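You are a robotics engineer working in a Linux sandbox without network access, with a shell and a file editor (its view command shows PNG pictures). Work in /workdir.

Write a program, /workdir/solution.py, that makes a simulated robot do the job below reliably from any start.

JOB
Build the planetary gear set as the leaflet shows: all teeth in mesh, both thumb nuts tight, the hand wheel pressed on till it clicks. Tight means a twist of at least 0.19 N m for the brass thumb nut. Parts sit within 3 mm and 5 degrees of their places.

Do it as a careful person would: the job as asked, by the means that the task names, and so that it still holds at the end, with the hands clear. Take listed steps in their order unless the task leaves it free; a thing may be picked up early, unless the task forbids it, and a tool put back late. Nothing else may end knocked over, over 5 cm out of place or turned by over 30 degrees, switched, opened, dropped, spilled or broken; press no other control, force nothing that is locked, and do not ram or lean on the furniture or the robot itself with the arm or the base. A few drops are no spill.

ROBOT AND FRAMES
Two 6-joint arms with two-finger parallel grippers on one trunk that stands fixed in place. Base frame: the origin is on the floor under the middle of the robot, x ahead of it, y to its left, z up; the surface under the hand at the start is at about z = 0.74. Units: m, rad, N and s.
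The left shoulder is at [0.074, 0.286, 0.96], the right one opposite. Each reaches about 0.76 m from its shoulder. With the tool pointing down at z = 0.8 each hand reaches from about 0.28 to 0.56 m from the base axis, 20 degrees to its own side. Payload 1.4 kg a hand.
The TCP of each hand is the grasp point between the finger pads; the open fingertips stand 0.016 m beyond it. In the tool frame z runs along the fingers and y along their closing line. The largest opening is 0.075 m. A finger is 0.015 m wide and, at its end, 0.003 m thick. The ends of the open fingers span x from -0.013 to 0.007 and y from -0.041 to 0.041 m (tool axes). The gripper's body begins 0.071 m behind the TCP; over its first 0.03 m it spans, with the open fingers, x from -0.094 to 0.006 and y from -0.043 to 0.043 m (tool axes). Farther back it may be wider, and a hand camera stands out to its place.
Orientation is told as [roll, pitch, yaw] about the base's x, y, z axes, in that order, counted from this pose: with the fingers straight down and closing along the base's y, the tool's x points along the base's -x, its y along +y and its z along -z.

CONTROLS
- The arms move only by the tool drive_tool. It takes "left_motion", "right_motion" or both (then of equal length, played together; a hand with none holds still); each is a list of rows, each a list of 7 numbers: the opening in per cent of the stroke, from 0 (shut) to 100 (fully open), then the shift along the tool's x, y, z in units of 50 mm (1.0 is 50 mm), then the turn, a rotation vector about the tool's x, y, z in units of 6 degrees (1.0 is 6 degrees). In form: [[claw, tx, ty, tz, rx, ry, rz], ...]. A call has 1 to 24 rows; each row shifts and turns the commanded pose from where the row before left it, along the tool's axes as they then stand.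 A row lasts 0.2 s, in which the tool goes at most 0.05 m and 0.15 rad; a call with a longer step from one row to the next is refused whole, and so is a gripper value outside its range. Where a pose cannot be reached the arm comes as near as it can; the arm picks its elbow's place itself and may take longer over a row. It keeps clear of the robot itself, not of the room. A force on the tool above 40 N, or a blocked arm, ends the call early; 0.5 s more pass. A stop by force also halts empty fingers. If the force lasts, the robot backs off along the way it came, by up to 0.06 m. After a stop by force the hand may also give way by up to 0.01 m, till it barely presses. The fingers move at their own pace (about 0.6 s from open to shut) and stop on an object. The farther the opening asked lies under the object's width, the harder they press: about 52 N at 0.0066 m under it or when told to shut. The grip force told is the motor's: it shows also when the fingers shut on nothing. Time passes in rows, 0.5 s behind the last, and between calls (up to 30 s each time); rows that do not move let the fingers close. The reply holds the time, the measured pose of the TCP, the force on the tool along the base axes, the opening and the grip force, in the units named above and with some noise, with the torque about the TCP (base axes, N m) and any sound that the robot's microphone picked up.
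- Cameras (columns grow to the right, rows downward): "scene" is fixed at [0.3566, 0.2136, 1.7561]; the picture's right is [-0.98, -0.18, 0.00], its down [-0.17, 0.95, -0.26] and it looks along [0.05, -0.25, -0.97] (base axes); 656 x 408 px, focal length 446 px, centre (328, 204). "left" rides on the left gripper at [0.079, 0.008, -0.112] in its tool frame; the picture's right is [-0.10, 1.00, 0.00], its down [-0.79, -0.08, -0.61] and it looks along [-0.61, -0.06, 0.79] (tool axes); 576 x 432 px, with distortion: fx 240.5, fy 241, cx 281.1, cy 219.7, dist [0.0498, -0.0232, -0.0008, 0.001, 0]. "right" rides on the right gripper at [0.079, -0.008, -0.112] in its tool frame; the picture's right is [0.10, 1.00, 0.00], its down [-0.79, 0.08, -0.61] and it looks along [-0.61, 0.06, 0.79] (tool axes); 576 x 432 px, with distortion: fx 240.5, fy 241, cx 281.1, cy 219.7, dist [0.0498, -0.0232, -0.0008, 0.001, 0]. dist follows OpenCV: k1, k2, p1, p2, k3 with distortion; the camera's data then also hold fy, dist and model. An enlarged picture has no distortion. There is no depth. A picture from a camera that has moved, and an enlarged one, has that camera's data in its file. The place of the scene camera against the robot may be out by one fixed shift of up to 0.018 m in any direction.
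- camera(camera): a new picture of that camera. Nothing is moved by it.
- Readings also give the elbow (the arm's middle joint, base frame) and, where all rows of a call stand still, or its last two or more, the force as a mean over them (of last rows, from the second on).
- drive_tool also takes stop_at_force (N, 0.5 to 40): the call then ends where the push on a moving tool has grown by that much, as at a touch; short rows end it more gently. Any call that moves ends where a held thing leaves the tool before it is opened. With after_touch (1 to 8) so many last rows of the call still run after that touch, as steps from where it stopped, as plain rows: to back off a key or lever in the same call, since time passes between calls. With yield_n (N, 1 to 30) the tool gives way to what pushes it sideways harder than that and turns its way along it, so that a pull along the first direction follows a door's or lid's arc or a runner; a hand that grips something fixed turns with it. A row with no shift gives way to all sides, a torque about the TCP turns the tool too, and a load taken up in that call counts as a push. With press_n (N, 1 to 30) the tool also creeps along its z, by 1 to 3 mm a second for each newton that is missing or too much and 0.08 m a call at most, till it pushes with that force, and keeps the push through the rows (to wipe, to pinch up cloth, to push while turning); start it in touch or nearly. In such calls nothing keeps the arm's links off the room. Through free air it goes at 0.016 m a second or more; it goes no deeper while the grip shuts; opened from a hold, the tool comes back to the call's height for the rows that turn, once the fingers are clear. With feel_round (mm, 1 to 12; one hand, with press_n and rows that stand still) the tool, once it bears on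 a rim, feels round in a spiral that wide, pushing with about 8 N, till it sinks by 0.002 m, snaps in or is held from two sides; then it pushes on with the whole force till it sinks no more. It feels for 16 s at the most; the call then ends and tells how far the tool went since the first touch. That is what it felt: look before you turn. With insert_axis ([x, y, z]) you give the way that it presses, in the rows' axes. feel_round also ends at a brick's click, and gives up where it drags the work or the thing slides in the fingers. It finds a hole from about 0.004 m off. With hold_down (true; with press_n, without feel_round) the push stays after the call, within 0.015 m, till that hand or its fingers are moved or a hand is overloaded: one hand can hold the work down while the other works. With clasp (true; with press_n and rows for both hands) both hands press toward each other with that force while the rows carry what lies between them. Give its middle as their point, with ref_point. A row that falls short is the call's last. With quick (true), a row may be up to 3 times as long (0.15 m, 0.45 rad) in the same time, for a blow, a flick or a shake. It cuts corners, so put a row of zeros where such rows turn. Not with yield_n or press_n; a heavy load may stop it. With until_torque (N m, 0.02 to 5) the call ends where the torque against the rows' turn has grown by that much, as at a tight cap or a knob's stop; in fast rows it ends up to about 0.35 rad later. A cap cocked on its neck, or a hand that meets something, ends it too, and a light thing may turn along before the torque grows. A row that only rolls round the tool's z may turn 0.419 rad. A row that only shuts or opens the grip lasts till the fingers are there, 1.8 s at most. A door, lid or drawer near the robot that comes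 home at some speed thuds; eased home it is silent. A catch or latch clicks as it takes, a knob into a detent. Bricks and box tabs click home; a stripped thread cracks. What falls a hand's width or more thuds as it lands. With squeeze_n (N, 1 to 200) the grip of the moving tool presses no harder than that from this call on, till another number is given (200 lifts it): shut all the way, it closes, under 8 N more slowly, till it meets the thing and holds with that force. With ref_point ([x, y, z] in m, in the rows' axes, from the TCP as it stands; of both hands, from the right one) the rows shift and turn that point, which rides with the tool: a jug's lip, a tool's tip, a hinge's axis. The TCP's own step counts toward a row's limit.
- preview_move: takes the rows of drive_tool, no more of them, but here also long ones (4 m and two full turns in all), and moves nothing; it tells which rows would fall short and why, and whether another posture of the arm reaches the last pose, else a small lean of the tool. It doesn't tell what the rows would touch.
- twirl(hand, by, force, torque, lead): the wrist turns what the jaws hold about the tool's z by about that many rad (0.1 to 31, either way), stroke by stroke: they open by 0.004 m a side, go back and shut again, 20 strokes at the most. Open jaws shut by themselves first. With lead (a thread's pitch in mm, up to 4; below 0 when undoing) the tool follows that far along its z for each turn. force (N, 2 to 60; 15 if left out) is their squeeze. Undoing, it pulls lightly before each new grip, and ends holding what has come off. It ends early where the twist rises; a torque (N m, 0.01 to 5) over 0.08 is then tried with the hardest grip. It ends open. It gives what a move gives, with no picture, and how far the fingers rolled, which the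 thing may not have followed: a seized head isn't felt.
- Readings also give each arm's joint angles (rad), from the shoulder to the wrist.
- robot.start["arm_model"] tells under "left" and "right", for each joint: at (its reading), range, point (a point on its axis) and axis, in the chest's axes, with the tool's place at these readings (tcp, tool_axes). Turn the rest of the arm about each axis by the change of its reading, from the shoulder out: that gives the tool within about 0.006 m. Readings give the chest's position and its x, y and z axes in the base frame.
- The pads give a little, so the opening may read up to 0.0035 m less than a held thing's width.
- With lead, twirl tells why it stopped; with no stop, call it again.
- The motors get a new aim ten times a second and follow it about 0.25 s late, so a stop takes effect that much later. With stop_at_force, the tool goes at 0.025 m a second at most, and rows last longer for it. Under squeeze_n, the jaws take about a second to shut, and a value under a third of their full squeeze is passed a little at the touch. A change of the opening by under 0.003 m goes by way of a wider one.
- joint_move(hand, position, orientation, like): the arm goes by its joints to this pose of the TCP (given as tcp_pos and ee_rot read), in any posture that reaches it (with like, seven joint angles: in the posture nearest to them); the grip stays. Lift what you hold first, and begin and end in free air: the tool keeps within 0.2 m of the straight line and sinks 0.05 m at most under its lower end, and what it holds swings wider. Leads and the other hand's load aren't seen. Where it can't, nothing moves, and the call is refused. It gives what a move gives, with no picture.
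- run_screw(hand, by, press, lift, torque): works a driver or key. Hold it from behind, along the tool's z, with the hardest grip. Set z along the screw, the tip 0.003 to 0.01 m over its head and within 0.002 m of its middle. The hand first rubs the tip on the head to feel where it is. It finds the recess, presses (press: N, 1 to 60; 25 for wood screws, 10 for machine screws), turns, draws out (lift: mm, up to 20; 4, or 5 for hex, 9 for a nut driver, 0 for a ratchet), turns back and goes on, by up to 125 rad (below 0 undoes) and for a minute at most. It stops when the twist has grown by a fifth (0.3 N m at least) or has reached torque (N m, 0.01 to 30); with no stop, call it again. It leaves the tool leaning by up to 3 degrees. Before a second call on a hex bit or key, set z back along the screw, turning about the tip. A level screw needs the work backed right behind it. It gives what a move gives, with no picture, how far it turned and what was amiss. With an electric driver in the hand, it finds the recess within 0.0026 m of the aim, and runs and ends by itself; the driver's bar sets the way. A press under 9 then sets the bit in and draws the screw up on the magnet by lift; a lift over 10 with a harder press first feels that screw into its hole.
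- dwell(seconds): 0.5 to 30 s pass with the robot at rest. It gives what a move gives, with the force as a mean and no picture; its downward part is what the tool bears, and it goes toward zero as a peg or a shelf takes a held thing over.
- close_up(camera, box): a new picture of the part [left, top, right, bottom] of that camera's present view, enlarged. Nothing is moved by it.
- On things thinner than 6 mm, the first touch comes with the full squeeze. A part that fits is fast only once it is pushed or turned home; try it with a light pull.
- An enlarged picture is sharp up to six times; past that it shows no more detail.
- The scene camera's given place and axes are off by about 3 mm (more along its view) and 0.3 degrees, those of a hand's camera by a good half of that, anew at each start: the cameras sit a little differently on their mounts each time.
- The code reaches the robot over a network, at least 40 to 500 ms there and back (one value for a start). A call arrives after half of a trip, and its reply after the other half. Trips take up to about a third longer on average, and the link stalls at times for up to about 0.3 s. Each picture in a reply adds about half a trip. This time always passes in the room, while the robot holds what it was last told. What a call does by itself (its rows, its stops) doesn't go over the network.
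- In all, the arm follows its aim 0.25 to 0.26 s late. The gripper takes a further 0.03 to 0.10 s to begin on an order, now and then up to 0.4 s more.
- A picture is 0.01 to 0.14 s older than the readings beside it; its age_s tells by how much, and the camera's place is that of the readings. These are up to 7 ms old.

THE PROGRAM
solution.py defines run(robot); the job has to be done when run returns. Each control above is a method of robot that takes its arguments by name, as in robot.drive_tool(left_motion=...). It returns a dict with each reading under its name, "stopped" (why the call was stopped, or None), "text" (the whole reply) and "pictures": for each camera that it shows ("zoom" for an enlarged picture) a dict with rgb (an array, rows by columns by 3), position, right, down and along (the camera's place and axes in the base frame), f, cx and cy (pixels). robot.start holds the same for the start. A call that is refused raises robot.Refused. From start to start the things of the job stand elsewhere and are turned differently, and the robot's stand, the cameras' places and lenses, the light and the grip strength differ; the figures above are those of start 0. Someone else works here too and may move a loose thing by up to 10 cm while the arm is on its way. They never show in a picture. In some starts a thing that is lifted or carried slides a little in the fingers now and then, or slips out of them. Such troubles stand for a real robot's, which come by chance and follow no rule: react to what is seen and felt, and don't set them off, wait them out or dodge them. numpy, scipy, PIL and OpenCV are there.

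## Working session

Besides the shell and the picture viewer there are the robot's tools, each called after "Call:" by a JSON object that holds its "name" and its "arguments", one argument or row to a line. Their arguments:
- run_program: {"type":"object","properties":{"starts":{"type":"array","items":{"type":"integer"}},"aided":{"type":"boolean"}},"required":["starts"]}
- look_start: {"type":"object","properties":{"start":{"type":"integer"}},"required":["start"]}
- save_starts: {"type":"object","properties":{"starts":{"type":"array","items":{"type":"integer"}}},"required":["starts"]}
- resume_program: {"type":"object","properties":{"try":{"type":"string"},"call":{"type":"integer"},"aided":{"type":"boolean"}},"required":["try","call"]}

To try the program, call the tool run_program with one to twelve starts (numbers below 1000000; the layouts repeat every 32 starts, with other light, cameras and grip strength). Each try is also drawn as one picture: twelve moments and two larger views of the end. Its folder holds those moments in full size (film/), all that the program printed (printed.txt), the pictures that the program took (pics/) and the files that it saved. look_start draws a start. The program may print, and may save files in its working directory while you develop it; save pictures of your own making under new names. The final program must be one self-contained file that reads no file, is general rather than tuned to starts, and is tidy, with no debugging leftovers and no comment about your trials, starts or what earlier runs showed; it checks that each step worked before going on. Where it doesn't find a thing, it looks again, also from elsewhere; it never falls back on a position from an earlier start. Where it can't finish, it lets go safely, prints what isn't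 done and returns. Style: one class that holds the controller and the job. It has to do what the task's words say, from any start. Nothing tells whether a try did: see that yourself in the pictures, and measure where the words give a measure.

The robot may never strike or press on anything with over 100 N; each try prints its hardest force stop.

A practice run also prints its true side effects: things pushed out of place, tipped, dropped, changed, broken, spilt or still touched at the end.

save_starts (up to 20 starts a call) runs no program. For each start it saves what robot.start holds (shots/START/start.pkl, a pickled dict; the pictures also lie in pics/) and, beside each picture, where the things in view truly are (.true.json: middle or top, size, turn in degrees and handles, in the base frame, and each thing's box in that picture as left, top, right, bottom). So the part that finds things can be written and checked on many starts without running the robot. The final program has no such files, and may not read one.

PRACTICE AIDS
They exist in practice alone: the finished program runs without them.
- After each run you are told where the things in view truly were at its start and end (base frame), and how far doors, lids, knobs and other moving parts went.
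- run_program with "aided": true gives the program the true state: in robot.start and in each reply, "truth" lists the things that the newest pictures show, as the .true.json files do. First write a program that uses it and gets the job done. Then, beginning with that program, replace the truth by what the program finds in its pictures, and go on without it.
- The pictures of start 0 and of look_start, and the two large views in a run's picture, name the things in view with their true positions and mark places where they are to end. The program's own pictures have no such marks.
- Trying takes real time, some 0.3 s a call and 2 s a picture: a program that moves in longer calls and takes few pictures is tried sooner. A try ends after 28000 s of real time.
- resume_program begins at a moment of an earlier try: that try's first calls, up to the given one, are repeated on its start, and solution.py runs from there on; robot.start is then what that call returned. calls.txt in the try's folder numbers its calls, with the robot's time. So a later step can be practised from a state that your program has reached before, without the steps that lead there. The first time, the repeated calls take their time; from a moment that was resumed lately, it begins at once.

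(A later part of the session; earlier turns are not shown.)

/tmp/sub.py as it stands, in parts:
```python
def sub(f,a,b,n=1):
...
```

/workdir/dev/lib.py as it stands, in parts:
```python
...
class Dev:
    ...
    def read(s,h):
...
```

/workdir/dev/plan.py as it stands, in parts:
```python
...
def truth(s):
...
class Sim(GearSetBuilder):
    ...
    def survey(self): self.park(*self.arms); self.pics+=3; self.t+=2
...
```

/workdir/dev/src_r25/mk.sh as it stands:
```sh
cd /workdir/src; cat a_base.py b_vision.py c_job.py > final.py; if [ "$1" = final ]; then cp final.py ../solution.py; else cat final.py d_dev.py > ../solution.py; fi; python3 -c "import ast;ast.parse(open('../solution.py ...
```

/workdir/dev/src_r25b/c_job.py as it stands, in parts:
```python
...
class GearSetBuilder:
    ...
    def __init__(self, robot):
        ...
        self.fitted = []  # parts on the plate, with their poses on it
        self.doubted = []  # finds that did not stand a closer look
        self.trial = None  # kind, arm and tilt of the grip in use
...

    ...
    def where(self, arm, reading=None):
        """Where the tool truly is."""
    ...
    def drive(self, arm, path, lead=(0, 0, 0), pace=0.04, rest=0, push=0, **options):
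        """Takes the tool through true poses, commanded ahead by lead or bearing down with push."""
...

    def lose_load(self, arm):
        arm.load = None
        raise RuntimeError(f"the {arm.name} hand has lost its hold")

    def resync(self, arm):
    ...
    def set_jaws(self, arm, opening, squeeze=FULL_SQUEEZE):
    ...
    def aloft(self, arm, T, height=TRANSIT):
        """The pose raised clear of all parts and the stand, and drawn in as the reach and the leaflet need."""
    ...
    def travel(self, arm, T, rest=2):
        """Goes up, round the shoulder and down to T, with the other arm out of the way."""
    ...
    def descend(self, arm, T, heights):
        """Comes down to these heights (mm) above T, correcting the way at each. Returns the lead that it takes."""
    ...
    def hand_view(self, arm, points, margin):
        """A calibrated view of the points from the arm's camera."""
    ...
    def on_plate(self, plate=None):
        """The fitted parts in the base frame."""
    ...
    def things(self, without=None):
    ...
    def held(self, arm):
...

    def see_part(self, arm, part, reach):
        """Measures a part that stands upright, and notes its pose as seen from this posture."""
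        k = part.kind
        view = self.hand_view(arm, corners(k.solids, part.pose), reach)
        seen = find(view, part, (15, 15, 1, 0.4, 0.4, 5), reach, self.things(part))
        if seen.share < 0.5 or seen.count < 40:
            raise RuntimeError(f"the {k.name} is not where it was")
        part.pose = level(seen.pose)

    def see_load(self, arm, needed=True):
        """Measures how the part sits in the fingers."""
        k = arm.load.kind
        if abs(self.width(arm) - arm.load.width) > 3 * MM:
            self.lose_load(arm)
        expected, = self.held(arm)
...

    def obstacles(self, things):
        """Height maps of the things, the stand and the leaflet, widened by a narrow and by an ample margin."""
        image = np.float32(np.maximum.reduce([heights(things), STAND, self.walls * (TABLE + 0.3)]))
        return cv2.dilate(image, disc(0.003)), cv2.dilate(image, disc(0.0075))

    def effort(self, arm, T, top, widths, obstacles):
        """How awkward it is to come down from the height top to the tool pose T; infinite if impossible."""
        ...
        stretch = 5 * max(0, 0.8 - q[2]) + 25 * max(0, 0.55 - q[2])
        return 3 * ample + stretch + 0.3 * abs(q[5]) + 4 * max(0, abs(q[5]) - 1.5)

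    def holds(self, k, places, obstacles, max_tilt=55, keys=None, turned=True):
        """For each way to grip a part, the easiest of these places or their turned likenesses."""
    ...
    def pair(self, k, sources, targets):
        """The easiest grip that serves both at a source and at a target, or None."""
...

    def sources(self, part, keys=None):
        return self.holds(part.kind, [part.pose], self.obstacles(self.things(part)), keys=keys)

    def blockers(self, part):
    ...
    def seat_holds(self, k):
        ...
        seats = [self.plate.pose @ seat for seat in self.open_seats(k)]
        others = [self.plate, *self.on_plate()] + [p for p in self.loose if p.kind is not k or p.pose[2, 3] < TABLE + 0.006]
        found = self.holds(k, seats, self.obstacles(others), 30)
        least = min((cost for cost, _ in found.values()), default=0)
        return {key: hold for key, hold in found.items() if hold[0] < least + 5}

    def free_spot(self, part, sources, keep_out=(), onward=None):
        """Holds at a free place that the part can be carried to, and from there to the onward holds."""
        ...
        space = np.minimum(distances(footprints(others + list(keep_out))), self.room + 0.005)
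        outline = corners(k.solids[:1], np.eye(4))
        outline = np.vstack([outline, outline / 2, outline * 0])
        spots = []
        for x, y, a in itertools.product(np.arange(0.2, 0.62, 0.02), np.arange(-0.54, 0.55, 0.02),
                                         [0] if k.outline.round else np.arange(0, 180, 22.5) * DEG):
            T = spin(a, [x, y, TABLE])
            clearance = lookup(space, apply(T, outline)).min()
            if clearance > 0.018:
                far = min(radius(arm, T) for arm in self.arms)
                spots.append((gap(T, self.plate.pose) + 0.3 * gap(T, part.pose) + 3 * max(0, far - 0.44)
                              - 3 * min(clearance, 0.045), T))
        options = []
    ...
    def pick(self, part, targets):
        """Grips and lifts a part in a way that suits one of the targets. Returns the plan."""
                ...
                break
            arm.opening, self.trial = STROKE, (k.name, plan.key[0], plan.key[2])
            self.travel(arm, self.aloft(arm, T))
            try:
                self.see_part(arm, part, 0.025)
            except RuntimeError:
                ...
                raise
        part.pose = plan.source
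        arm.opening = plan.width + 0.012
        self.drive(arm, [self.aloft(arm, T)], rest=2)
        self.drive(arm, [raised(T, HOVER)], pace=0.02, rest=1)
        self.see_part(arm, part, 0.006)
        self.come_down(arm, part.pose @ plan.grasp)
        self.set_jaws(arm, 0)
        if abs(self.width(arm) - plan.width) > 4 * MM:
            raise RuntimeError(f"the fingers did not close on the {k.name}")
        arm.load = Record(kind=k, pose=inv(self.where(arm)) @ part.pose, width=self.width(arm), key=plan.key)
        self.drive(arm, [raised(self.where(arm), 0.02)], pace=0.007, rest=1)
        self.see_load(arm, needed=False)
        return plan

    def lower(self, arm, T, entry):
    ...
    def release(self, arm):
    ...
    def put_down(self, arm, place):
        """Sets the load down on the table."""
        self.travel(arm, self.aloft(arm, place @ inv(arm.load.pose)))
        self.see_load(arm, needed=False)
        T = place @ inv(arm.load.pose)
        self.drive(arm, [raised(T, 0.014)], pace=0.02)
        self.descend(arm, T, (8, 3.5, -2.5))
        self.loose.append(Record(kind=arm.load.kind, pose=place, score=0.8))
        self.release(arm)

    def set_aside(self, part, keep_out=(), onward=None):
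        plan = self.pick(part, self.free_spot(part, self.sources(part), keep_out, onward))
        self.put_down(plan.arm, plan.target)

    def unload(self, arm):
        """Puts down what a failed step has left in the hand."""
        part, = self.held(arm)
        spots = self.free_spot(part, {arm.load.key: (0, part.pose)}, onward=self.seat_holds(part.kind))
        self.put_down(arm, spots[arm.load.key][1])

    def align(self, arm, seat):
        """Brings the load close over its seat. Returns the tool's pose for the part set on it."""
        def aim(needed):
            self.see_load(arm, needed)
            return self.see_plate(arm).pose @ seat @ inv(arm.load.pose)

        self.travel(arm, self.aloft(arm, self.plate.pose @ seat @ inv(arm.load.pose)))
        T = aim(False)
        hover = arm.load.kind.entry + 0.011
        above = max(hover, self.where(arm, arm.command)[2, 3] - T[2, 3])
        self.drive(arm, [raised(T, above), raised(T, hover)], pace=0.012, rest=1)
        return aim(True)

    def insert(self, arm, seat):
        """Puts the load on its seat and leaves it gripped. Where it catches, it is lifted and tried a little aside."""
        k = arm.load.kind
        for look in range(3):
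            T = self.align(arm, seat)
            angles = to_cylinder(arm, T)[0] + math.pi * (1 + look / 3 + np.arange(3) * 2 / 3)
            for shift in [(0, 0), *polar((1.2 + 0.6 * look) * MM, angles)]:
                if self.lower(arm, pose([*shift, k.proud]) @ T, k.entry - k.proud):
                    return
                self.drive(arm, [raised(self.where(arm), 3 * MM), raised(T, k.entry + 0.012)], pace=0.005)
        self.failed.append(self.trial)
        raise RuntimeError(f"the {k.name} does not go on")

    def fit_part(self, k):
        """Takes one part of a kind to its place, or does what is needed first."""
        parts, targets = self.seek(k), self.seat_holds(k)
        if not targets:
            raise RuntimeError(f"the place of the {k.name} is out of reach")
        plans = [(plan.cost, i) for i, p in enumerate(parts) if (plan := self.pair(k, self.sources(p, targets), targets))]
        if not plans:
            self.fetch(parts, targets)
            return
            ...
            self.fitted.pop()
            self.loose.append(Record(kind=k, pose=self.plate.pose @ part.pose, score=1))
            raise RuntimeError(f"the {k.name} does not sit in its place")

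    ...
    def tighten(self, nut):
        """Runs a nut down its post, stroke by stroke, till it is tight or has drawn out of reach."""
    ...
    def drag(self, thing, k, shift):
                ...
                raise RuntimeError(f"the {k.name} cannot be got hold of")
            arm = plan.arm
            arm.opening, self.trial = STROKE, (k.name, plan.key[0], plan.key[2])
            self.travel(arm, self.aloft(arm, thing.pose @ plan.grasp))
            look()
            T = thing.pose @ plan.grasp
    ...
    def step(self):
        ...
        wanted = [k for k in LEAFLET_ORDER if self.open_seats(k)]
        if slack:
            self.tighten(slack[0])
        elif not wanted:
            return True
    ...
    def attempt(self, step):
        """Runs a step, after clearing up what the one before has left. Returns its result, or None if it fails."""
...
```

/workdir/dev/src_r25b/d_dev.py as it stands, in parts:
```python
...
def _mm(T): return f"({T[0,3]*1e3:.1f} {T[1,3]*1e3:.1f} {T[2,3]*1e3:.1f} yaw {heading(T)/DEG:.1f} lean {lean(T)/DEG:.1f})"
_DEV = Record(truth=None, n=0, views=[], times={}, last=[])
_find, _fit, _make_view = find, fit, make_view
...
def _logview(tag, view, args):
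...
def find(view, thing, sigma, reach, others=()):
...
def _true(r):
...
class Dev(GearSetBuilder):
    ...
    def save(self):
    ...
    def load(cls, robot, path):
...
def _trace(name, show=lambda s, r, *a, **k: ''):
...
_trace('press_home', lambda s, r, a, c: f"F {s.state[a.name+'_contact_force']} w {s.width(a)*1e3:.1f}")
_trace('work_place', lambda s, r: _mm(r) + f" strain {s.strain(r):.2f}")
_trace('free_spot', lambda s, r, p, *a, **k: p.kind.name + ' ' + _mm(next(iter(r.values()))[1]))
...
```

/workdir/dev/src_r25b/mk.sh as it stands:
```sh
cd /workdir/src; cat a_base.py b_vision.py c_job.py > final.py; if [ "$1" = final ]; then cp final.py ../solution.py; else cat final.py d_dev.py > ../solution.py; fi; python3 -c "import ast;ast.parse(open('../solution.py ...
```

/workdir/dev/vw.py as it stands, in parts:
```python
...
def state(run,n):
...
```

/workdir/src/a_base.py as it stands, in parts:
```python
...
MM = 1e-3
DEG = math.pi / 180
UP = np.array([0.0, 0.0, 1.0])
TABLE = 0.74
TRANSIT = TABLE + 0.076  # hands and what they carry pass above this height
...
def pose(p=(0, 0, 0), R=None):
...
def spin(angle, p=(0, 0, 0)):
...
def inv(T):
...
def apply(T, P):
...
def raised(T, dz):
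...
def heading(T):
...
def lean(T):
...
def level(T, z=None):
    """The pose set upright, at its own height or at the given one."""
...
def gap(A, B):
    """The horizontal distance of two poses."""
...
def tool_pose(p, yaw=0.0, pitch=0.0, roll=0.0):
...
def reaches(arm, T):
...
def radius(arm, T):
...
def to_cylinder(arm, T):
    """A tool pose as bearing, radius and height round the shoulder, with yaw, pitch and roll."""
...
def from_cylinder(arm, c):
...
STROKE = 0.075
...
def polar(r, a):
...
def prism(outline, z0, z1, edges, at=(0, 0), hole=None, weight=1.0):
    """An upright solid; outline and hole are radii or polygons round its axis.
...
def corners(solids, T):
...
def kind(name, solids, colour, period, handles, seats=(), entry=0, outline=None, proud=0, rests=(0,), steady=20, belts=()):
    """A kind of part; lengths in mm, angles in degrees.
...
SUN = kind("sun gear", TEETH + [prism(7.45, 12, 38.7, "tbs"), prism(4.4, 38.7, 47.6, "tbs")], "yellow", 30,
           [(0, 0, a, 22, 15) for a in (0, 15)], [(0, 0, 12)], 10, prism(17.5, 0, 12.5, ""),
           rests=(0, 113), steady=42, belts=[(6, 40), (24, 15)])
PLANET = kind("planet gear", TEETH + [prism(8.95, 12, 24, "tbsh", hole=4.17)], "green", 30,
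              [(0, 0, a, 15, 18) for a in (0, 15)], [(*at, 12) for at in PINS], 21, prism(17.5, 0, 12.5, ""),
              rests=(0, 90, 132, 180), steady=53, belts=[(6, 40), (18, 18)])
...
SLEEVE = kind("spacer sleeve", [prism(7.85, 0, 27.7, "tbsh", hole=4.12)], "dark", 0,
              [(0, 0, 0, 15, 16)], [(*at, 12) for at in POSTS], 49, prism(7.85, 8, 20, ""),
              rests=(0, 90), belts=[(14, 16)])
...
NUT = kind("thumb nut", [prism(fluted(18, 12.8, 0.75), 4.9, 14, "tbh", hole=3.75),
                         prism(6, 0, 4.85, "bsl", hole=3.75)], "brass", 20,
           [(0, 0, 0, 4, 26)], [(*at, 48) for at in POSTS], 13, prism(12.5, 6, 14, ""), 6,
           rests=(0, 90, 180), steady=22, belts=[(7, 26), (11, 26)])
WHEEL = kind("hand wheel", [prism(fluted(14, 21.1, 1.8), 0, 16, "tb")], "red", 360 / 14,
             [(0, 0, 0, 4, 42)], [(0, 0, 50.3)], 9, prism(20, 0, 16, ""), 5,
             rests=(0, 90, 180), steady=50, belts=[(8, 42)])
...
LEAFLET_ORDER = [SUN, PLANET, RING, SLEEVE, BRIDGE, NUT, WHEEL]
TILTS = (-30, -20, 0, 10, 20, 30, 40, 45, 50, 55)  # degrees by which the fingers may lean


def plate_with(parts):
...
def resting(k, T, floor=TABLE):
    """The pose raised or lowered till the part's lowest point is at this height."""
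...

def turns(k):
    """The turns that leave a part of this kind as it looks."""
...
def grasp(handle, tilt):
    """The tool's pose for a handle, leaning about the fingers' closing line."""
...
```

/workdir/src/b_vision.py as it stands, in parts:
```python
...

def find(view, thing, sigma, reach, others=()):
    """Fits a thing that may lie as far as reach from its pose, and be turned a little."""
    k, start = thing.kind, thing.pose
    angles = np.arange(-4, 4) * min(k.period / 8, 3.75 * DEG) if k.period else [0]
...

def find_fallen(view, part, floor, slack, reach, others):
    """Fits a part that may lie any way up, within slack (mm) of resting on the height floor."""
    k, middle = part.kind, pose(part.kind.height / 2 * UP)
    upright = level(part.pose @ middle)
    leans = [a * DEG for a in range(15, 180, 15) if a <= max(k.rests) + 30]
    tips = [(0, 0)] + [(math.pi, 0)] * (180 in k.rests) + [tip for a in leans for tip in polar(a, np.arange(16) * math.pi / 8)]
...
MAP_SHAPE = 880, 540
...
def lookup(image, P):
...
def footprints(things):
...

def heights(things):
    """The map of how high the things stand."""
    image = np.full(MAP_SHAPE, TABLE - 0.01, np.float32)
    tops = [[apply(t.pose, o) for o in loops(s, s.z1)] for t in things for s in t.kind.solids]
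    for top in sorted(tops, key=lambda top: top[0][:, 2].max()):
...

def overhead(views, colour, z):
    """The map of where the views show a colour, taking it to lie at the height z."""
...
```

View /workdir/pics/m.png

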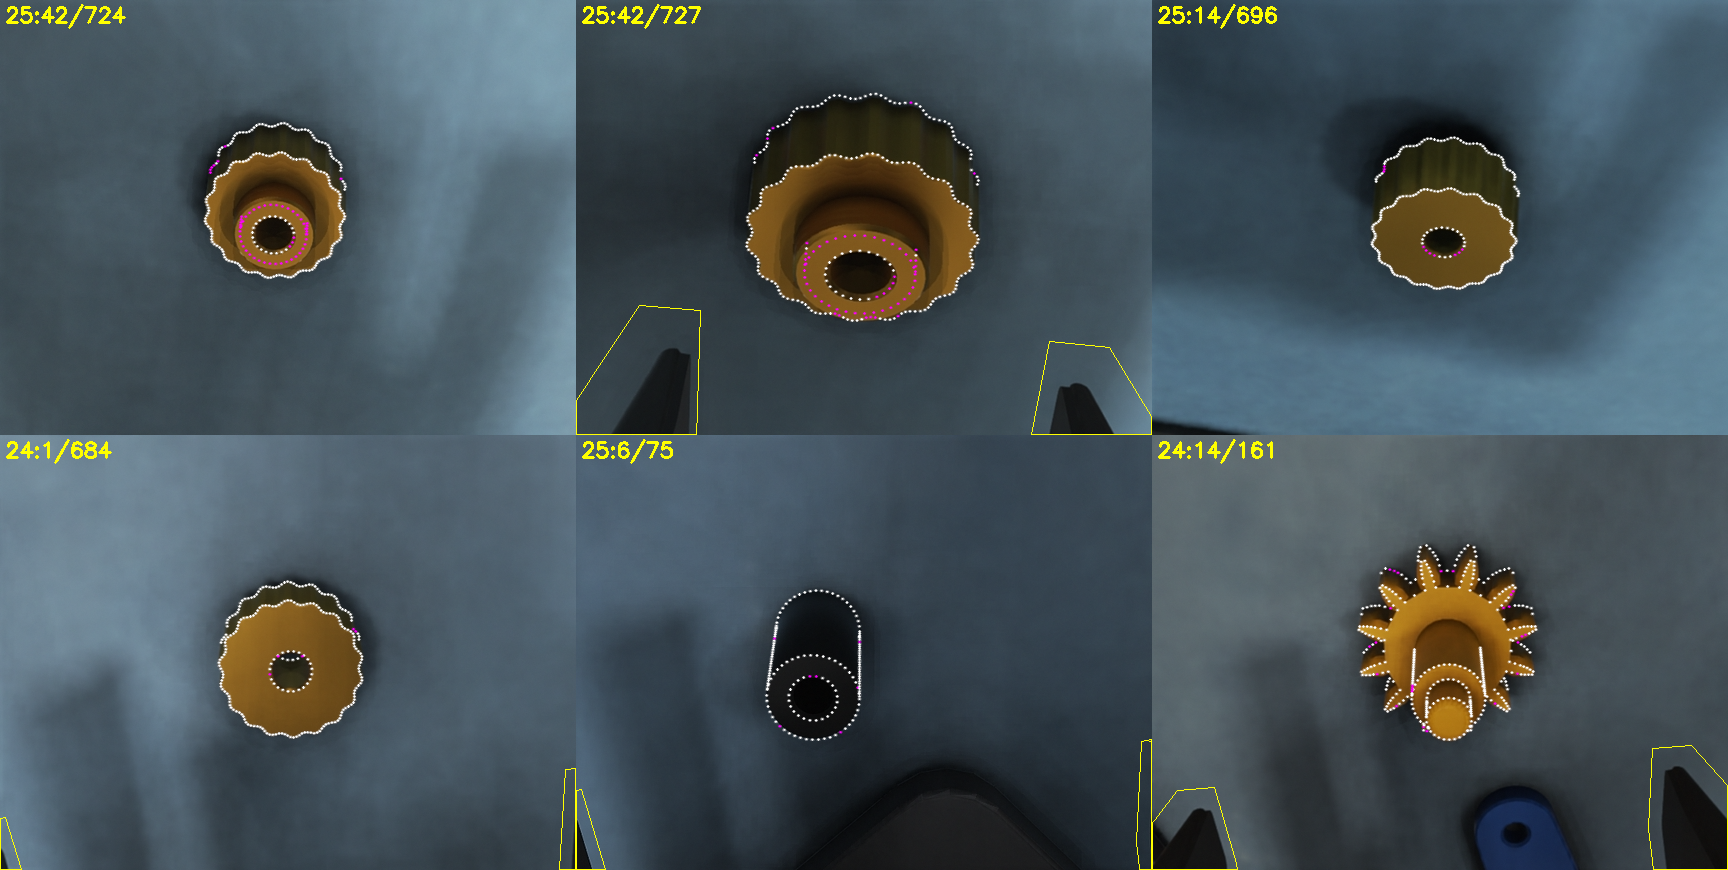

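```bash
cd /workdir; python3 - <<'EOF'
import sys; sys.path.insert(0,'dev')
from sub import *
sub(A,'prism(6, 0, 4.85, "bsl", hole=3.75)','prism(6.9, 0, 4.85, "bsl", hole=3.75)')
sub(A,'belts=[(7, 26), (11, 26)]','belts=[(9.5, 26)]')
sub(A,'''TILTS = (-30, -20, 0, 10, 20, 30, 40, 45, 50, 55)  # degrees by which the fingers may lean
''','''TILTS = (-30, -20, 0, 10, 20, 30, 40, 45, 50, 55)  # degrees by which the fingers may lean
TURNING_TILTS = (-35, -28, -20, -10, 0, 10, 20, 30, 40, 45, 50)
''')
sub(A,'''def turns(k):''','''def outlook(k, grip, tilt):
    """How much is left to do when a part that is held so is let go with the fingers at this tilt."""
    angle = lean(tool_pose([0, 0, 0], pitch=-tilt * DEG) @ grip) / DEG
    angle = min(angle, 180 - angle) if k is SLEEVE else angle
    return angle / 8 if angle < k.steady else min(15 + rest / 4 + ((angle - rest) / 5) ** 2 for rest in k.rests)


def turns(k):''')
sub(B,'''def heights(things):
    """The map of how high the things stand."""
    image = np.full(MAP_SHAPE, TABLE - 0.01, np.float32)
''','''def heights(things, floor):
    """The map of how high the things stand."""
    image = np.full(MAP_SHAPE, floor, np.float32)
''')
sub(B,'''def overhead(''','''def clearance(space, k, T):
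    """The least room that a part at T has on a map of distances."""
    P = corners(k.solids[:1], T)
    return lookup(space, np.vstack([P, (P + P.mean(0)) / 2, P.mean(0)])).min()


def overhead(''')
sub(B,'''def find_fallen(view, part, floor, slack, reach, others):
    """Fits a part that may lie any way up, within slack (mm) of resting on the height floor."""
    k, middle = part.kind, pose(part.kind.height / 2 * UP)
    upright = level(part.pose @ middle)
''','''def find_fallen(view, part, reach, others):
    """Fits a part that may lie any way up, on the table or on the other things."""
    k, middle = part.kind, pose(part.kind.height / 2 * UP)
    upright = level(part.pose @ middle)
    below = lookup(heights(others, TABLE), apply(upright, np.c_[polar(k.radius * np.linspace(0, 1, 60), np.arange(60)), np.zeros(60)]))
    floor, slack = np.percentile(below, 60), 1.5 if below.max() < TABLE + MM else 6
''')
# --- job
sub(C,'''        self.doubted = []  #''','''        self.fallen = []  # where parts have fallen or gone awry
        self.doubted = []  #''')
sub(C,'''    def lose_load(self, arm):
        arm.load = None
''','''    def lose_load(self, arm):
        self.fallen += self.held(arm)
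        arm.load = None
''')
sub(C,'''    def see_part(self, arm, part, reach):
        """Measures a part that stands upright, and notes its pose as seen from this posture."""
        k = part.kind
        view = self.hand_view(arm, corners(k.solids, part.pose), reach)
        seen = find(view, part, (15, 15, 1, 0.4, 0.4, 5), reach, self.things(part))
        if seen.share < 0.5 or seen.count < 40:
            raise RuntimeError(f"the {k.name} is not where it was")
        part.pose = level(seen.pose)
''','''    def see_part(self, arm, part, reach):
        """Measures a part that is known to stand or to lie, and notes its pose as seen from this posture."""
        k, others, askew = part.kind, self.things(part), lean(part.pose) > DEG
        view = self.hand_view(arm, corners(k.solids, part.pose), reach)
        seen = find(view, part, (8, 8, 3, 3, 3, 3) if askew else (15, 15, 1, 0.4, 0.4, 5), reach, others)
        if not askew and (seen.share < 0.62 or (k is NUT and seen.pose[2, 3] < TABLE - 2.5 * MM)):
            other = find_fallen(view, part, reach, others)
            if other.share > 0.62 and lean(other.pose) > 8 * DEG:
                self.fallen.append(other)
                raise RuntimeError(f"the {k.name} has fallen over")
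        if seen.share < 0.5 or seen.count < 40:
            raise RuntimeError(f"the {k.name} is not where it was")
        part.pose = seen.pose @ spin(-heading(inv(part.pose) @ seen.pose)) if askew else level(seen.pose)
''')
sub(C,'''    def obstacles(self, things):''','''    def obstacles(self, things, floor=TABLE - 0.01):''')
sub(C,"[heights(things), STAND,","[heights(things, floor), STAND,")
sub(C,'''        return 3 * ample + stretch + 0.3 * abs(q[5]) + 4 * max(0, abs(q[5]) - 1.5)
''','''        return 3 * ample + stretch + 0.3 * abs(q[5]) + 4 * max(0, abs(q[5]) - 1.5) + 30 * abs(T[2, 1])
''')
sub(C,'''    def sources(self, part, keys=None):
        return self.holds(part.kind, [part.pose], self.obstacles(self.things(part)), keys=keys)
''','''    def surroundings(self, part):
        return self.obstacles(self.things(part), corners(part.kind.solids, part.pose)[:, 2].min())

    def sources(self, part, keys=None):
        return self.holds(part.kind, [part.pose], self.surroundings(part), keys=keys)

    def turning_grip(self, part, obstacles):
        """The grip on a lying part with which a tilt of the hand brings it nearest to upright."""
        k, angle = part.kind, lean(part.pose) / DEG
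        direction = math.atan2(part.pose[1, 2], part.pose[0, 2])
        ways = [(z, width, yaw) for z, width in k.belts for yaw in range(0, 360, 20 if angle > 168 else 180)]
        ways += [(k.height / 2, k.height, yaw) for yaw in (90, 270) if abs(angle - 90) < 12]
        best = Record(cost=math.inf)
        for (i, arm), (z, width, yaw), depth, tilt in itertools.product(enumerate(self.arms), ways, (5.5, 3), TURNING_TILTS):
            T = grasp(spin(direction + yaw * DEG, apply(part.pose, z * UP) - depth * MM * UP), tilt * DEG)
            cost = self.effort(arm, T, TRANSIT + 0.02, (width, width + 0.012), obstacles)
            if cost < best.cost:
                cost += min(outlook(k, inv(T) @ part.pose, end) + abs(end) / 40 for end in TURNING_TILTS)
                cost += abs(tilt) / 40 + (6 - depth) / 4 + 2 * self.failed.count((k.name, i, tilt)) ** 2
                if cost < best.cost:
                    best = Record(cost=cost, key=(i, None, tilt), arm=arm, grasp=inv(part.pose) @ T, width=width)
        return best
''')
sub(C,'''        outline = corners(k.solids[:1], np.eye(4))
        outline = np.vstack([outline, outline / 2, outline * 0])
        spots = []
''','''        spots = []
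''')
sub(C,'''            clearance = lookup(space, apply(T, outline)).min()
            if clearance > 0.018:
''','''            if lookup(space, T[:3, 3]) > 0.018 and (room := clearance(space, k, T)) > 0.018:
''')
sub(C,"- 3 * min(clearance, 0.045), T))","- 3 * min(room, 0.045), T))")
sub(C,'''            arm.opening, self.trial = STROKE, (k.name, plan.key[0], plan.key[2])
            self.travel(arm, self.aloft(arm, T))
            try:
''','''            self.approach(k, plan, T)
            try:
''')
sub(C,'''        part.pose = plan.source
        arm.opening = plan.width + 0.012
''','''        part.pose = plan.source
        self.take(part, plan)
        return plan

    def approach(self, k, plan, T):
        """Takes the open hand to a look from above the tool pose T."""
        plan.arm.opening, self.trial = STROKE, (k.name, plan.key[0], plan.key[2])
        self.travel(plan.arm, self.aloft(plan.arm, T))

    def take(self, part, plan):
        """Grips the part that lies under the hand, and lifts it a little."""
        k, arm, T = part.kind, plan.arm, part.pose @ plan.grasp
        arm.opening = plan.width + 0.012
''')
sub(C,''', width=self.width(arm), key=plan.key)
        self.drive(arm, [raised(self.where(arm), 0.02)], pace=0.007, rest=1)
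        self.see_load(arm, needed=False)
        return plan
''',''', width=self.width(arm))
        self.drive(arm, [raised(self.where(arm), 0.02)], pace=0.007, rest=1)
        self.see_load(arm, needed=False)
''')
sub(C,'''            arm = plan.arm
            arm.opening, self.trial = STROKE, (k.name, plan.key[0], plan.key[2])
            self.travel(arm, self.aloft(arm, thing.pose @ plan.grasp))
''','''            arm = plan.arm
            self.approach(k, plan, thing.pose @ plan.grasp)
''')
sub(C,'''        """Sets the load down on the table."""
        self.travel(arm, self.aloft(arm, place @ inv(arm.load.pose)))
        self.see_load(arm, needed=False)
        T = place @ inv(arm.load.pose)
        self.drive(arm, [raised(T, 0.014)], pace=0.02)
        self.descend(arm, T, (8, 3.5, -2.5))
        self.loose.append(Record(kind=arm.load.kind, pose=place, score=0.8))
        self.release(arm)
''','''        """Sets the load down on the table."""
        k, T = arm.load.kind, place @ inv(arm.load.pose)
        self.travel(arm, self.aloft(arm, T))
        self.see_load(arm, needed=False)
        if lean(place) > 5 * DEG:
            place = resting(k, T @ arm.load.pose)
        T = place @ inv(arm.load.pose)
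        self.drive(arm, [raised(T, 0.014)], pace=0.02)
        self.descend(arm, T, (8, 3.5, -2.5))
        self.loose.append(Record(kind=k, pose=level(place @ pose(k.height / 2 * UP), TABLE), score=0.8))
        if lean(place) > 5 * DEG:
            self.fallen.append(Record(kind=k, pose=place))
        self.release(arm)
''')
s=open(C).read(); a=s.index('    def unload(self, arm):'); b=s.index('    def align(self, arm, seat):')
s=s[:a]+'''    def unload(self, arm):
        """Puts the load down at a free place, as near to upright as the hand can lean."""
        k, grip, widths = arm.load.kind, arm.load.pose, [arm.load.width + 0.012]
        obstacles = self.obstacles(self.things())
        space = np.minimum(distances(footprints(self.things())), self.room)
        options = []
        for tilt in sorted(TURNING_TILTS, key=lambda tilt: outlook(k, grip, tilt) + abs(tilt) / 40)[:3]:
            height = -corners(k.solids, tool_pose([0, 0, 0], pitch=-tilt * DEG) @ grip)[:, 2].min() + TABLE
            for bearing, r, yaw in itertools.product(range(-72, 40, 6), np.arange(0.26, 0.65, 0.03), range(-90, 91, 45)):
                T = from_cylinder(arm, [bearing * arm.side * DEG, r, height, yaw * DEG, -tilt * DEG, 0])
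                if lookup(space, T[:3, 3]) > 0.018 and (room := clearance(space, k, T @ grip)) > 0.018:
                    cost = self.effort(arm, T, TRANSIT + 0.02, widths, obstacles) + abs(tilt) / 40 + abs(yaw) / 90
                    options.append((cost + outlook(k, grip, tilt) - 120 * min(room, 0.06) + 8 * gap(T, self.where(arm)), tilt, T @ grip))
        options = sorted((o for o in options if math.isfinite(o[0])), key=lambda o: o[0])
        if not options:
            raise RuntimeError(f"there is no free place that the {k.name} can be taken to")
        if outlook(k, grip, options[0][1]) > 15 and k.belts.size:
            options = [(cost + self.turning_grip(Record(kind=k, pose=place), obstacles).cost, tilt, place)
                       for cost, tilt, place in options[:20] + options[20:400:6]]
        self.put_down(arm, min(options, key=lambda o: o[0])[2])

    def retrieve(self, fallen):
        """Looks how a fallen part lies. Unless it stands on the table, it is taken there and turned toward upright."""
        k = fallen.kind
        near = [p for p in self.loose if p.kind is k and gap(p.pose, fallen.pose) < 0.1 and p.score > 0.45]
        part = min(near, key=lambda p: gap(p.pose, fallen.pose), default=Record(kind=k, pose=level(fallen.pose, TABLE)))
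        self.loose = [p for p in self.loose if p is not part]
        free = self.holds(k, [part.pose], self.obstacles([]))
        plan = self.pair(k, free, free)
        if plan is None:
            raise RuntimeError(f"the {k.name} has fallen out of reach")
        self.approach(k, plan, plan.source @ plan.grasp)
        view = self.hand_view(plan.arm, corners(k.solids, part.pose), 0.035)
        seen = find_fallen(view, part, 0.035, self.things(part))
        if seen.share < 0.45 or seen.count < 40:
            self.doubted.append(part)
            raise RuntimeError(f"the {k.name} is not where it fell")
        part.pose = seen.pose if lean(seen.pose) > 5 * DEG else level(seen.pose)
        if lean(part.pose) < DEG and part.pose[2, 3] < TABLE + 0.006:
            self.loose.append(Record(kind=k, pose=part.pose, score=1))
            return
        self.fallen.append(part)
        if lean(part.pose) < 30 * DEG and (sources := self.sources(part)):
            self.pick(part, self.free_spot(part, sources))
        elif (plan := self.turning_grip(part, self.surroundings(part))).cost < math.inf:
            self.approach(k, plan, part.pose @ plan.grasp)
            self.see_part(plan.arm, part, 0.015)
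            self.take(part, plan)
        elif near := [p for p in self.loose if gap(p.pose, part.pose) < p.kind.radius + 0.06 and self.sources(p)]:
            self.set_aside(min(near, key=lambda p: gap(p.pose, part.pose) - p.kind.radius))
            return
        else:
            raise RuntimeError(f"the {k.name} cannot be gripped as it has fallen")
        self.fallen.pop()

'''+s[b:]
open(C,'w').write(s)
sub(C,'''            self.loose.append(Record(kind=k, pose=self.plate.pose @ part.pose, score=1))
''','''            self.fallen.append(Record(kind=k, pose=self.plate.pose @ part.pose))
''')
sub(C,'''        if slack:
            self.tighten(slack[0])
''','''        if self.fallen:
            self.retrieve(self.fallen.pop())
        elif slack:
            self.tighten(slack[0])
''')
sub(C,'''        others = [self.plate, *self.on_plate()] + [p for p in self.loose if p.kind is not k or p.pose[2, 3] < TABLE + 0.006]
        found = self.holds(k, seats, self.obstacles(others), 30)
''','''        found = self.holds(k, seats, self.obstacles(self.things()), 30)
''')
EOF
grep -n "load.key\|\.key\b" src/c_job.py src/d_dev.py; grep -n "heights(" src/*.py dev/*.py | grep -v final; cat dev/plan.py | head -70
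```

```text
src/c_job.py:560:        plan.arm.opening, self.trial = STROKE, (k.name, plan.key[0], plan.key[2])
src/d_dev.py:79:_trace('insert', lambda s, r, a, seat: f"{a.load.kind.name} {a.load.key} elbow {joints_for(a,s.where(a))[2]:.2f} t {s.state['clock']}")
src/b_vision.py:195:    below = lookup(heights(others, TABLE), apply(upright, np.c_[polar(k.radius * np.linspace(0, 1, 60), np.arange(60)), np.zeros(60)]))
src/b_vision.py:243:def heights(things, floor):
src/c_job.py:416:        image = np.float32(np.maximum.reduce([heights(things, floor), STAND, self.walls * (TABLE + 0.3)]))
dev/plan.py:41:            H=heights([t for t in self.things() if t is not getattr(self,'dragging',0)])
"""Offline check of the planner: ideal arms, true places, no pictures."""
import sys; sys.path.insert(0,'/workdir/dev')
from vw import *
import vw, time, traceback
NAMES={'gear plate':PLATE,'sun gear':SUN,'planet gear':PLANET,'ring gear':RING,'spacer sleeve':SLEEVE,'gear bridge':BRIDGE,'brass thumb nut':NUT,'hand wheel':WHEEL}
class Rob:
    class Refused(Exception): pass
def truth(s):
    for f in glob.glob(f'/workdir/shots/{s}/pics/*scene.true.json'):
        j=json.load(open(f)); L=j if isinstance(j,list) else j.get('things',j)
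    out=[Record(kind=NAMES[t['name']],pose=spin(t['yaw']*DEG,[*t['centre'][:2],TABLE]),score=1) for t in L if t['name'] in NAMES]
    for f in glob.glob(f'/workdir/shots/{s}/pics/*t.true.json'):
        j=json.load(open(f))
        for t in (j if isinstance(j,list) else j.get('things',j)):
            if t['name'] in NAMES and not any(o.kind is NAMES[t['name']] and np.hypot(*(o.pose[:2,3]-t['centre'][:2]))<0.005 for o in out):
                out.append(Record(kind=NAMES[t['name']],pose=spin(t['yaw']*DEG,[*t['centre'][:2],TABLE]),score=1))
    return out
class Sim(GearSetBuilder):
    def __init__(self,s,verbose=False,shift=(0,0)):
        r=Rob(); r.start=pickle.load(open(f'/workdir/shots/{s}/start.pkl','rb')); super().__init__(r)
        self.verbose=verbose; self.t=0; self.pics=0; self.notes=[]; self.acts=[]
        T=truth(s)
        for t in T: t.pose[:2,3]+=shift
        self.plate,=[t for t in T if t.kind is PLATE]; self.loose=[t for t in T if t.kind is not PLATE]
        pic=r.start['pictures']['scene']; v=make_view(pic,camera_pose(pic),0); v=make_view(pic,camera_pose(pic),colour_cast(v))
        mat=cv2.morphologyEx(overhead([v],'mat',TABLE),cv2.MORPH_OPEN,disc(0.003)); mat[(MAP_POINTS[...,0]>0.8)|(MAP_POINTS[...,1]>0.58)]=0
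        _,labels,boxes,_=cv2.connectedComponentsWithStats(mat)
        patches=np.isin(labels,1+np.flatnonzero(boxes[1:,4]>0.1*boxes[1:,4].max()))
        self.table=cv2.fillConvexPoly(np.zeros_like(mat),cv2.convexHull(cv2.findNonZero(np.uint8(patches))),1)
        free=self.table&(cv2.morphologyEx(mat,cv2.MORPH_CLOSE,disc(0.006))|(distances(footprints(self.things()))<0.035)|(MAP_POINTS[...,0]<0.56))
        self.room=distances(free==0); self.walls=cv2.morphologyEx(1-free,cv2.MORPH_OPEN,disc(0.02))*(MAP_POINTS[...,0]>0.56)*(np.abs(MAP_POINTS[...,1])<0.3)*cv2.dilate(self.table,disc(0.05))
        for a in self.arms: a.errors[0]=1e-9; a.real=a.command
        for k in LEAFLET_ORDER:
            while self.missing(k)>0: self.notes.append('unlisted '+k.name); self.loose.append(Record(kind=k,pose=spin(0,[0.4,0.45-0.05*len(self.notes),TABLE]),score=1))
    def call(self,tool,**a):
        self.t+=0.6
        rep=dict(stopped=None,text='heard: snap')
        for arm in self.arms:
            rows=a.get(arm.name+'_motion')
            if rows is None: continue
            H=heights([t for t in self.things() if t is not getattr(self,'dragging',0)])
            for r in rows:
                self.t+=0.2; r=np.array(r)
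                assert np.linalg.norm(r[1:4])<=(3 if a.get('quick') else 1) and np.linalg.norm(r[4:])*6*DEG<=(0.45 if a.get('quick') else 0.15)
                arm.real=arm.real@pose(r[1:4]*0.05,rot(*r[4:]*6*DEG))
                q=inverse(arm.base,arm.real)
                if ((q<JOINT_STOPS[0]-0.015)|(q>JOINT_STOPS[1]+0.015)).any(): self.notes.append(f'limit {arm.name} {q.round(2)} in {self.acts[-1:]}')
                P=apply(arm.real,np.vstack([arm.body,finger_points(self.width(arm) if arm.opening==0 else arm.opening)]))
                if (lookup(cv2.erode(self.walls,disc(0.004)),P)>0).any(): self.notes.append(f'wall {arm.name} in {self.acts[-1:]}')
                if (lookup(STAND,P)>P[:,2]).any(): self.notes.append(f'trunk {arm.name} {(P[(lookup(STAND,P)-P[:,2]).argmax()]*1e3).round()} in {self.acts[-1:]}')
                if arm.opening and arm.load is None and (lookup(H,P)>P[:,2]+MM).any(): self.notes.append(f'hit {arm.name} {(apply(inv(arm.real),P[(lookup(H,P)-P[:,2]).argmax()])*1e3).round()} w {arm.opening*1e3:.0f} z {arm.real[2,3]*1e3:.0f} by {(lookup(H,P)-P[:,2]).max()*1e3:.0f} in {self.acts[-1:]}')
            M=arm.real[:3,:3]@DOWN
            T=arm.real if not a.get('push_') else arm.real
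            rep.update({arm.name+'_tcp_pos':T[:3,3],arm.name+'_ee_rot':[math.atan2(M[2,1],M[2,2]),-math.asin(M[2,0]),heading(M)],arm.name+'_gripper_width':arm.opening or self.gripw,arm.name+'_moment':[0,0,0]})
        self.state.update(rep); self.clicks+=1; return rep
    def drive(self,arm,path,*a,push=0,**k): return super().drive(arm,path,*a,**k)
    def pair(self,*a):
        p=super().pair(*a)
        if p: self.gripw=p.width; self.last=p
        return p
    def survey(self): self.park(*self.arms); self.pics+=3; self.t+=2
    def see_plate(self,arm): self.pics+=1; self.t+=0.3; return Record(kind=PLATE,pose=self.plate.pose)
    def see_part(self,arm,part,reach): self.pics+=1; self.t+=0.3
    def see_load(self,arm,needed=True): self.pics+=1; self.t+=0.3; return True
    def sits(self,arm,n): self.pics+=2; return True
    def resync(self,arm): arm.adrift=False
    def tighten(self,nut):
        self.acts.append('tighten'); self.gripw=0.026; self.n=0; super().tighten(nut); self.acts[-1]+=f':{self.trial[1:]}/{self.span:.1f}'
    def stroke(self,arm,nut,end,**k):
        super().stroke(arm,nut,end,**k); self.n+=end; self.span=end; return self.n>40
```

```bash
cd /workdir; python3 - <<'EOF'
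import sys; sys.path.insert(0,'dev')
from sub import *
sub(C,"            self.pick(part, self.free_spot(part, sources))\n","            self.pick(part, sources)\n")
sub(D,"{a.load.kind.name} {a.load.key} elbow","{a.load.kind.name} {s.trial} elbow")
sub(D,'''def find(view, thing, sigma, reach, others=()):
    r = _find(view, thing, sigma, reach, others); angles = None
''','''_find_fallen = find_fallen
def find_fallen(view, part, reach, others):
    _DEV.quiet = True
    try: r = _find_fallen(view, part, reach, others)
    finally: _DEV.quiet = False
    _logview('fallen', view, (part, None, reach, None, others, r))
    print(f"   [{view.n}] FALLEN {part.kind.name} {r.share:.2f}/{r.count} at {_mm(r.pose)} low {corners(r.kind.solids, r.pose)[:,2].min()*1e3:.1f}{_true(r)}")
    return r
def find(view, thing, sigma, reach, others=()):
    r = _find(view, thing, sigma, reach, others); angles = None
    if getattr(_DEV, 'quiet', 0): return r
''')
sub(D,"_trace('work_place'","""_trace('take', lambda s, r, p, plan: f"{p.kind.name} lean {lean(p.pose)/DEG:.0f} {plan.key} cost {plan.cost:.1f} w {s.width(plan.arm)*1e3:.1f}")
_trace('put_down', lambda s, r, a, place: f"{_mm(place)} tool {to_cylinder(a, s.where(a))[3:]/DEG} r {radius(a, place)*1e3:.0f}")
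_trace('work_place'""")
sub('dev/plan.py',"getattr(self,'dragging',0)])","getattr(self,'dragging',0)],TABLE-0.01)")
EOF
cat > dev/exp_drop.py <<'EOF'
def main(d):
    d.troubles=0
    rng=np.random.default_rng(int(abs(d.robot.start['left_tcp_pos'][0])*1e4+abs(d.robot.start['right_tcp_pos'][1])*1e6))
    def mark(): d.save(); print('STATE',_DEV.n,'t',d.state['clock'],_time.strftime('%H:%M:%S'))
    while not all(a.errors.any() for a in d.arms) and d.troubles<3: mark(); d.attempt(d.step)
    kinds=[SLEEVE,NUT,PLANET,SUN,NUT,SLEEVE,PLANET,WHEEL]; kinds=kinds[(o:=int(rng.integers(8))):]+kinds[:o]
    def drop(k):
        d.survey()
        opts=[(c+key[2]/3,i,key) for i,p in enumerate(d.loose) if p.kind is k for key,(c,_) in d.sources(p).items()]
        if not opts: return
        _,i,key=min(opts); part=d.loose[i]
        plan=d.pick(part,{q:h for q,h in d.sources(part).items() if q[0]==key[0] and q[2]<=key[2]+10}); arm=plan.arm
        space=np.minimum(distances(footprints(d.things())),d.room-0.03); onplate=rng.random()<0.25
        for n in range(20000):
            T=from_cylinder(arm,[rng.uniform(-1.2,0.5)*arm.side,rng.uniform(0.35,0.56),0.8,0,-rng.uniform(35,62)*DEG,0])
            if reaches(arm,d.aloft(arm,T)) and (gap(T,d.plate.pose)<0.07 if onplate and n<10000 else lookup(space,T[:3,3])>0.06-n*2e-6): break
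        d.travel(arm,d.aloft(arm,T)); print('DROP',k.name,'plate' if onplate else '',_mm(d.held(arm)[0].pose))
        held=d.held(arm); arm.load=None; d.set_jaws(arm,STROKE); d.fallen+=held
    for k in kinds*2:
        if _time.time()>END: break
        mark(); d.attempt(lambda: drop(k))
        for i in range(9):
            if not d.fallen and not any(a.load for a in d.arms) or _time.time()>END+240: break
            mark()
            def part():
                for a in d.arms:
                    if a.load: d.unload(a); d.fallen=d.fallen or [Record(kind=k,pose=d.loose[-1].pose)]
                d.survey()
                if d.fallen: d.retrieve(d.fallen.pop())
            try: d.attempt(part)
            except Exception: _tb.print_exc(file=_sys.stdout); d.upset=True
        L=_DEV.truth if isinstance(_DEV.truth,list) else _DEV.truth['things']
        print('RESULT',k.name,'steps',i,'left',len(d.fallen),[t['tilt'] for t in L if k.name in t['name']]); d.fallen=[]
    mark()
EOF
(echo "STATE=None; END=$(( $(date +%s) + 60*20 ))"; cat dev/exp_drop.py) > src/cfg.py; sh src/mk.sh; (python3 dev/plan.py 0 1 2 3 2>&1 | tail -8 | cut -c1-250)
```

```text
0 ok t=1051 pics=212 cpu=19 (420.0 -0.0 740.0 yaw 70.0 lean 0.0) (sun:l0/0) (bridge:r10/3) DRAGplate[-58.  77.]:r0 sun:l0/0 planet:r0/3 planet:r0/3 planet:r30/10 (planet:r40/8) planet:r0/3 ring:l0/1 spacer:l0/3 spacer:l0/4 bridge:l0/3 thumb:r0/2 tigh
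1 ok t=1003 pics=205 cpu=17 (340.0 50.0 740.0 yaw -176.0 lean 0.0) (bridge:l0/4) DRAGplate[-74. -64.]:l0 sun:l0/0 planet:r0/3 planet:r0/3 planet:r0/5 planet:r30/9 ring:l0/0 spacer:l0/3 spacer:l20/7 bridge:l0/0 thumb:l0/2 tighten:(0, 0)/3.1 (thumb:l40
      wall right in ['planet']
      trunk right [161. -23. 885.] in ['tighten']
2 ok t=1039 pics=211 cpu=22 (400.0 -10.0 740.0 yaw -91.0 lean 0.0) (spacer:l0/0) (thumb:r0/0) DRAGplate[-81.   1.]:r0 sun:l0/0 planet:r0/3 planet:r0/3 planet:r0/3 planet:r0/3 ring:l0/0 spacer:l0/3 spacer:l0/6 DRAGbridge[-130.   75.]:l45 bridge:l0/2 t
3 ok t=1103 pics=228 cpu=20 (400.0 -130.0 740.0 yaw -6.0 lean 0.0) (planet:r0/0) (bridge:l10/3) DRAGplate[-95. -55.]:r30 DRAGplate[-79. -45.]:r0 sun:l20/5 planet:r0/3 planet:r0/3 planet:r0/3 (planet:r45/10) planet:r0/3 ring:l10/3 spacer:l0/4 (spacer:
```

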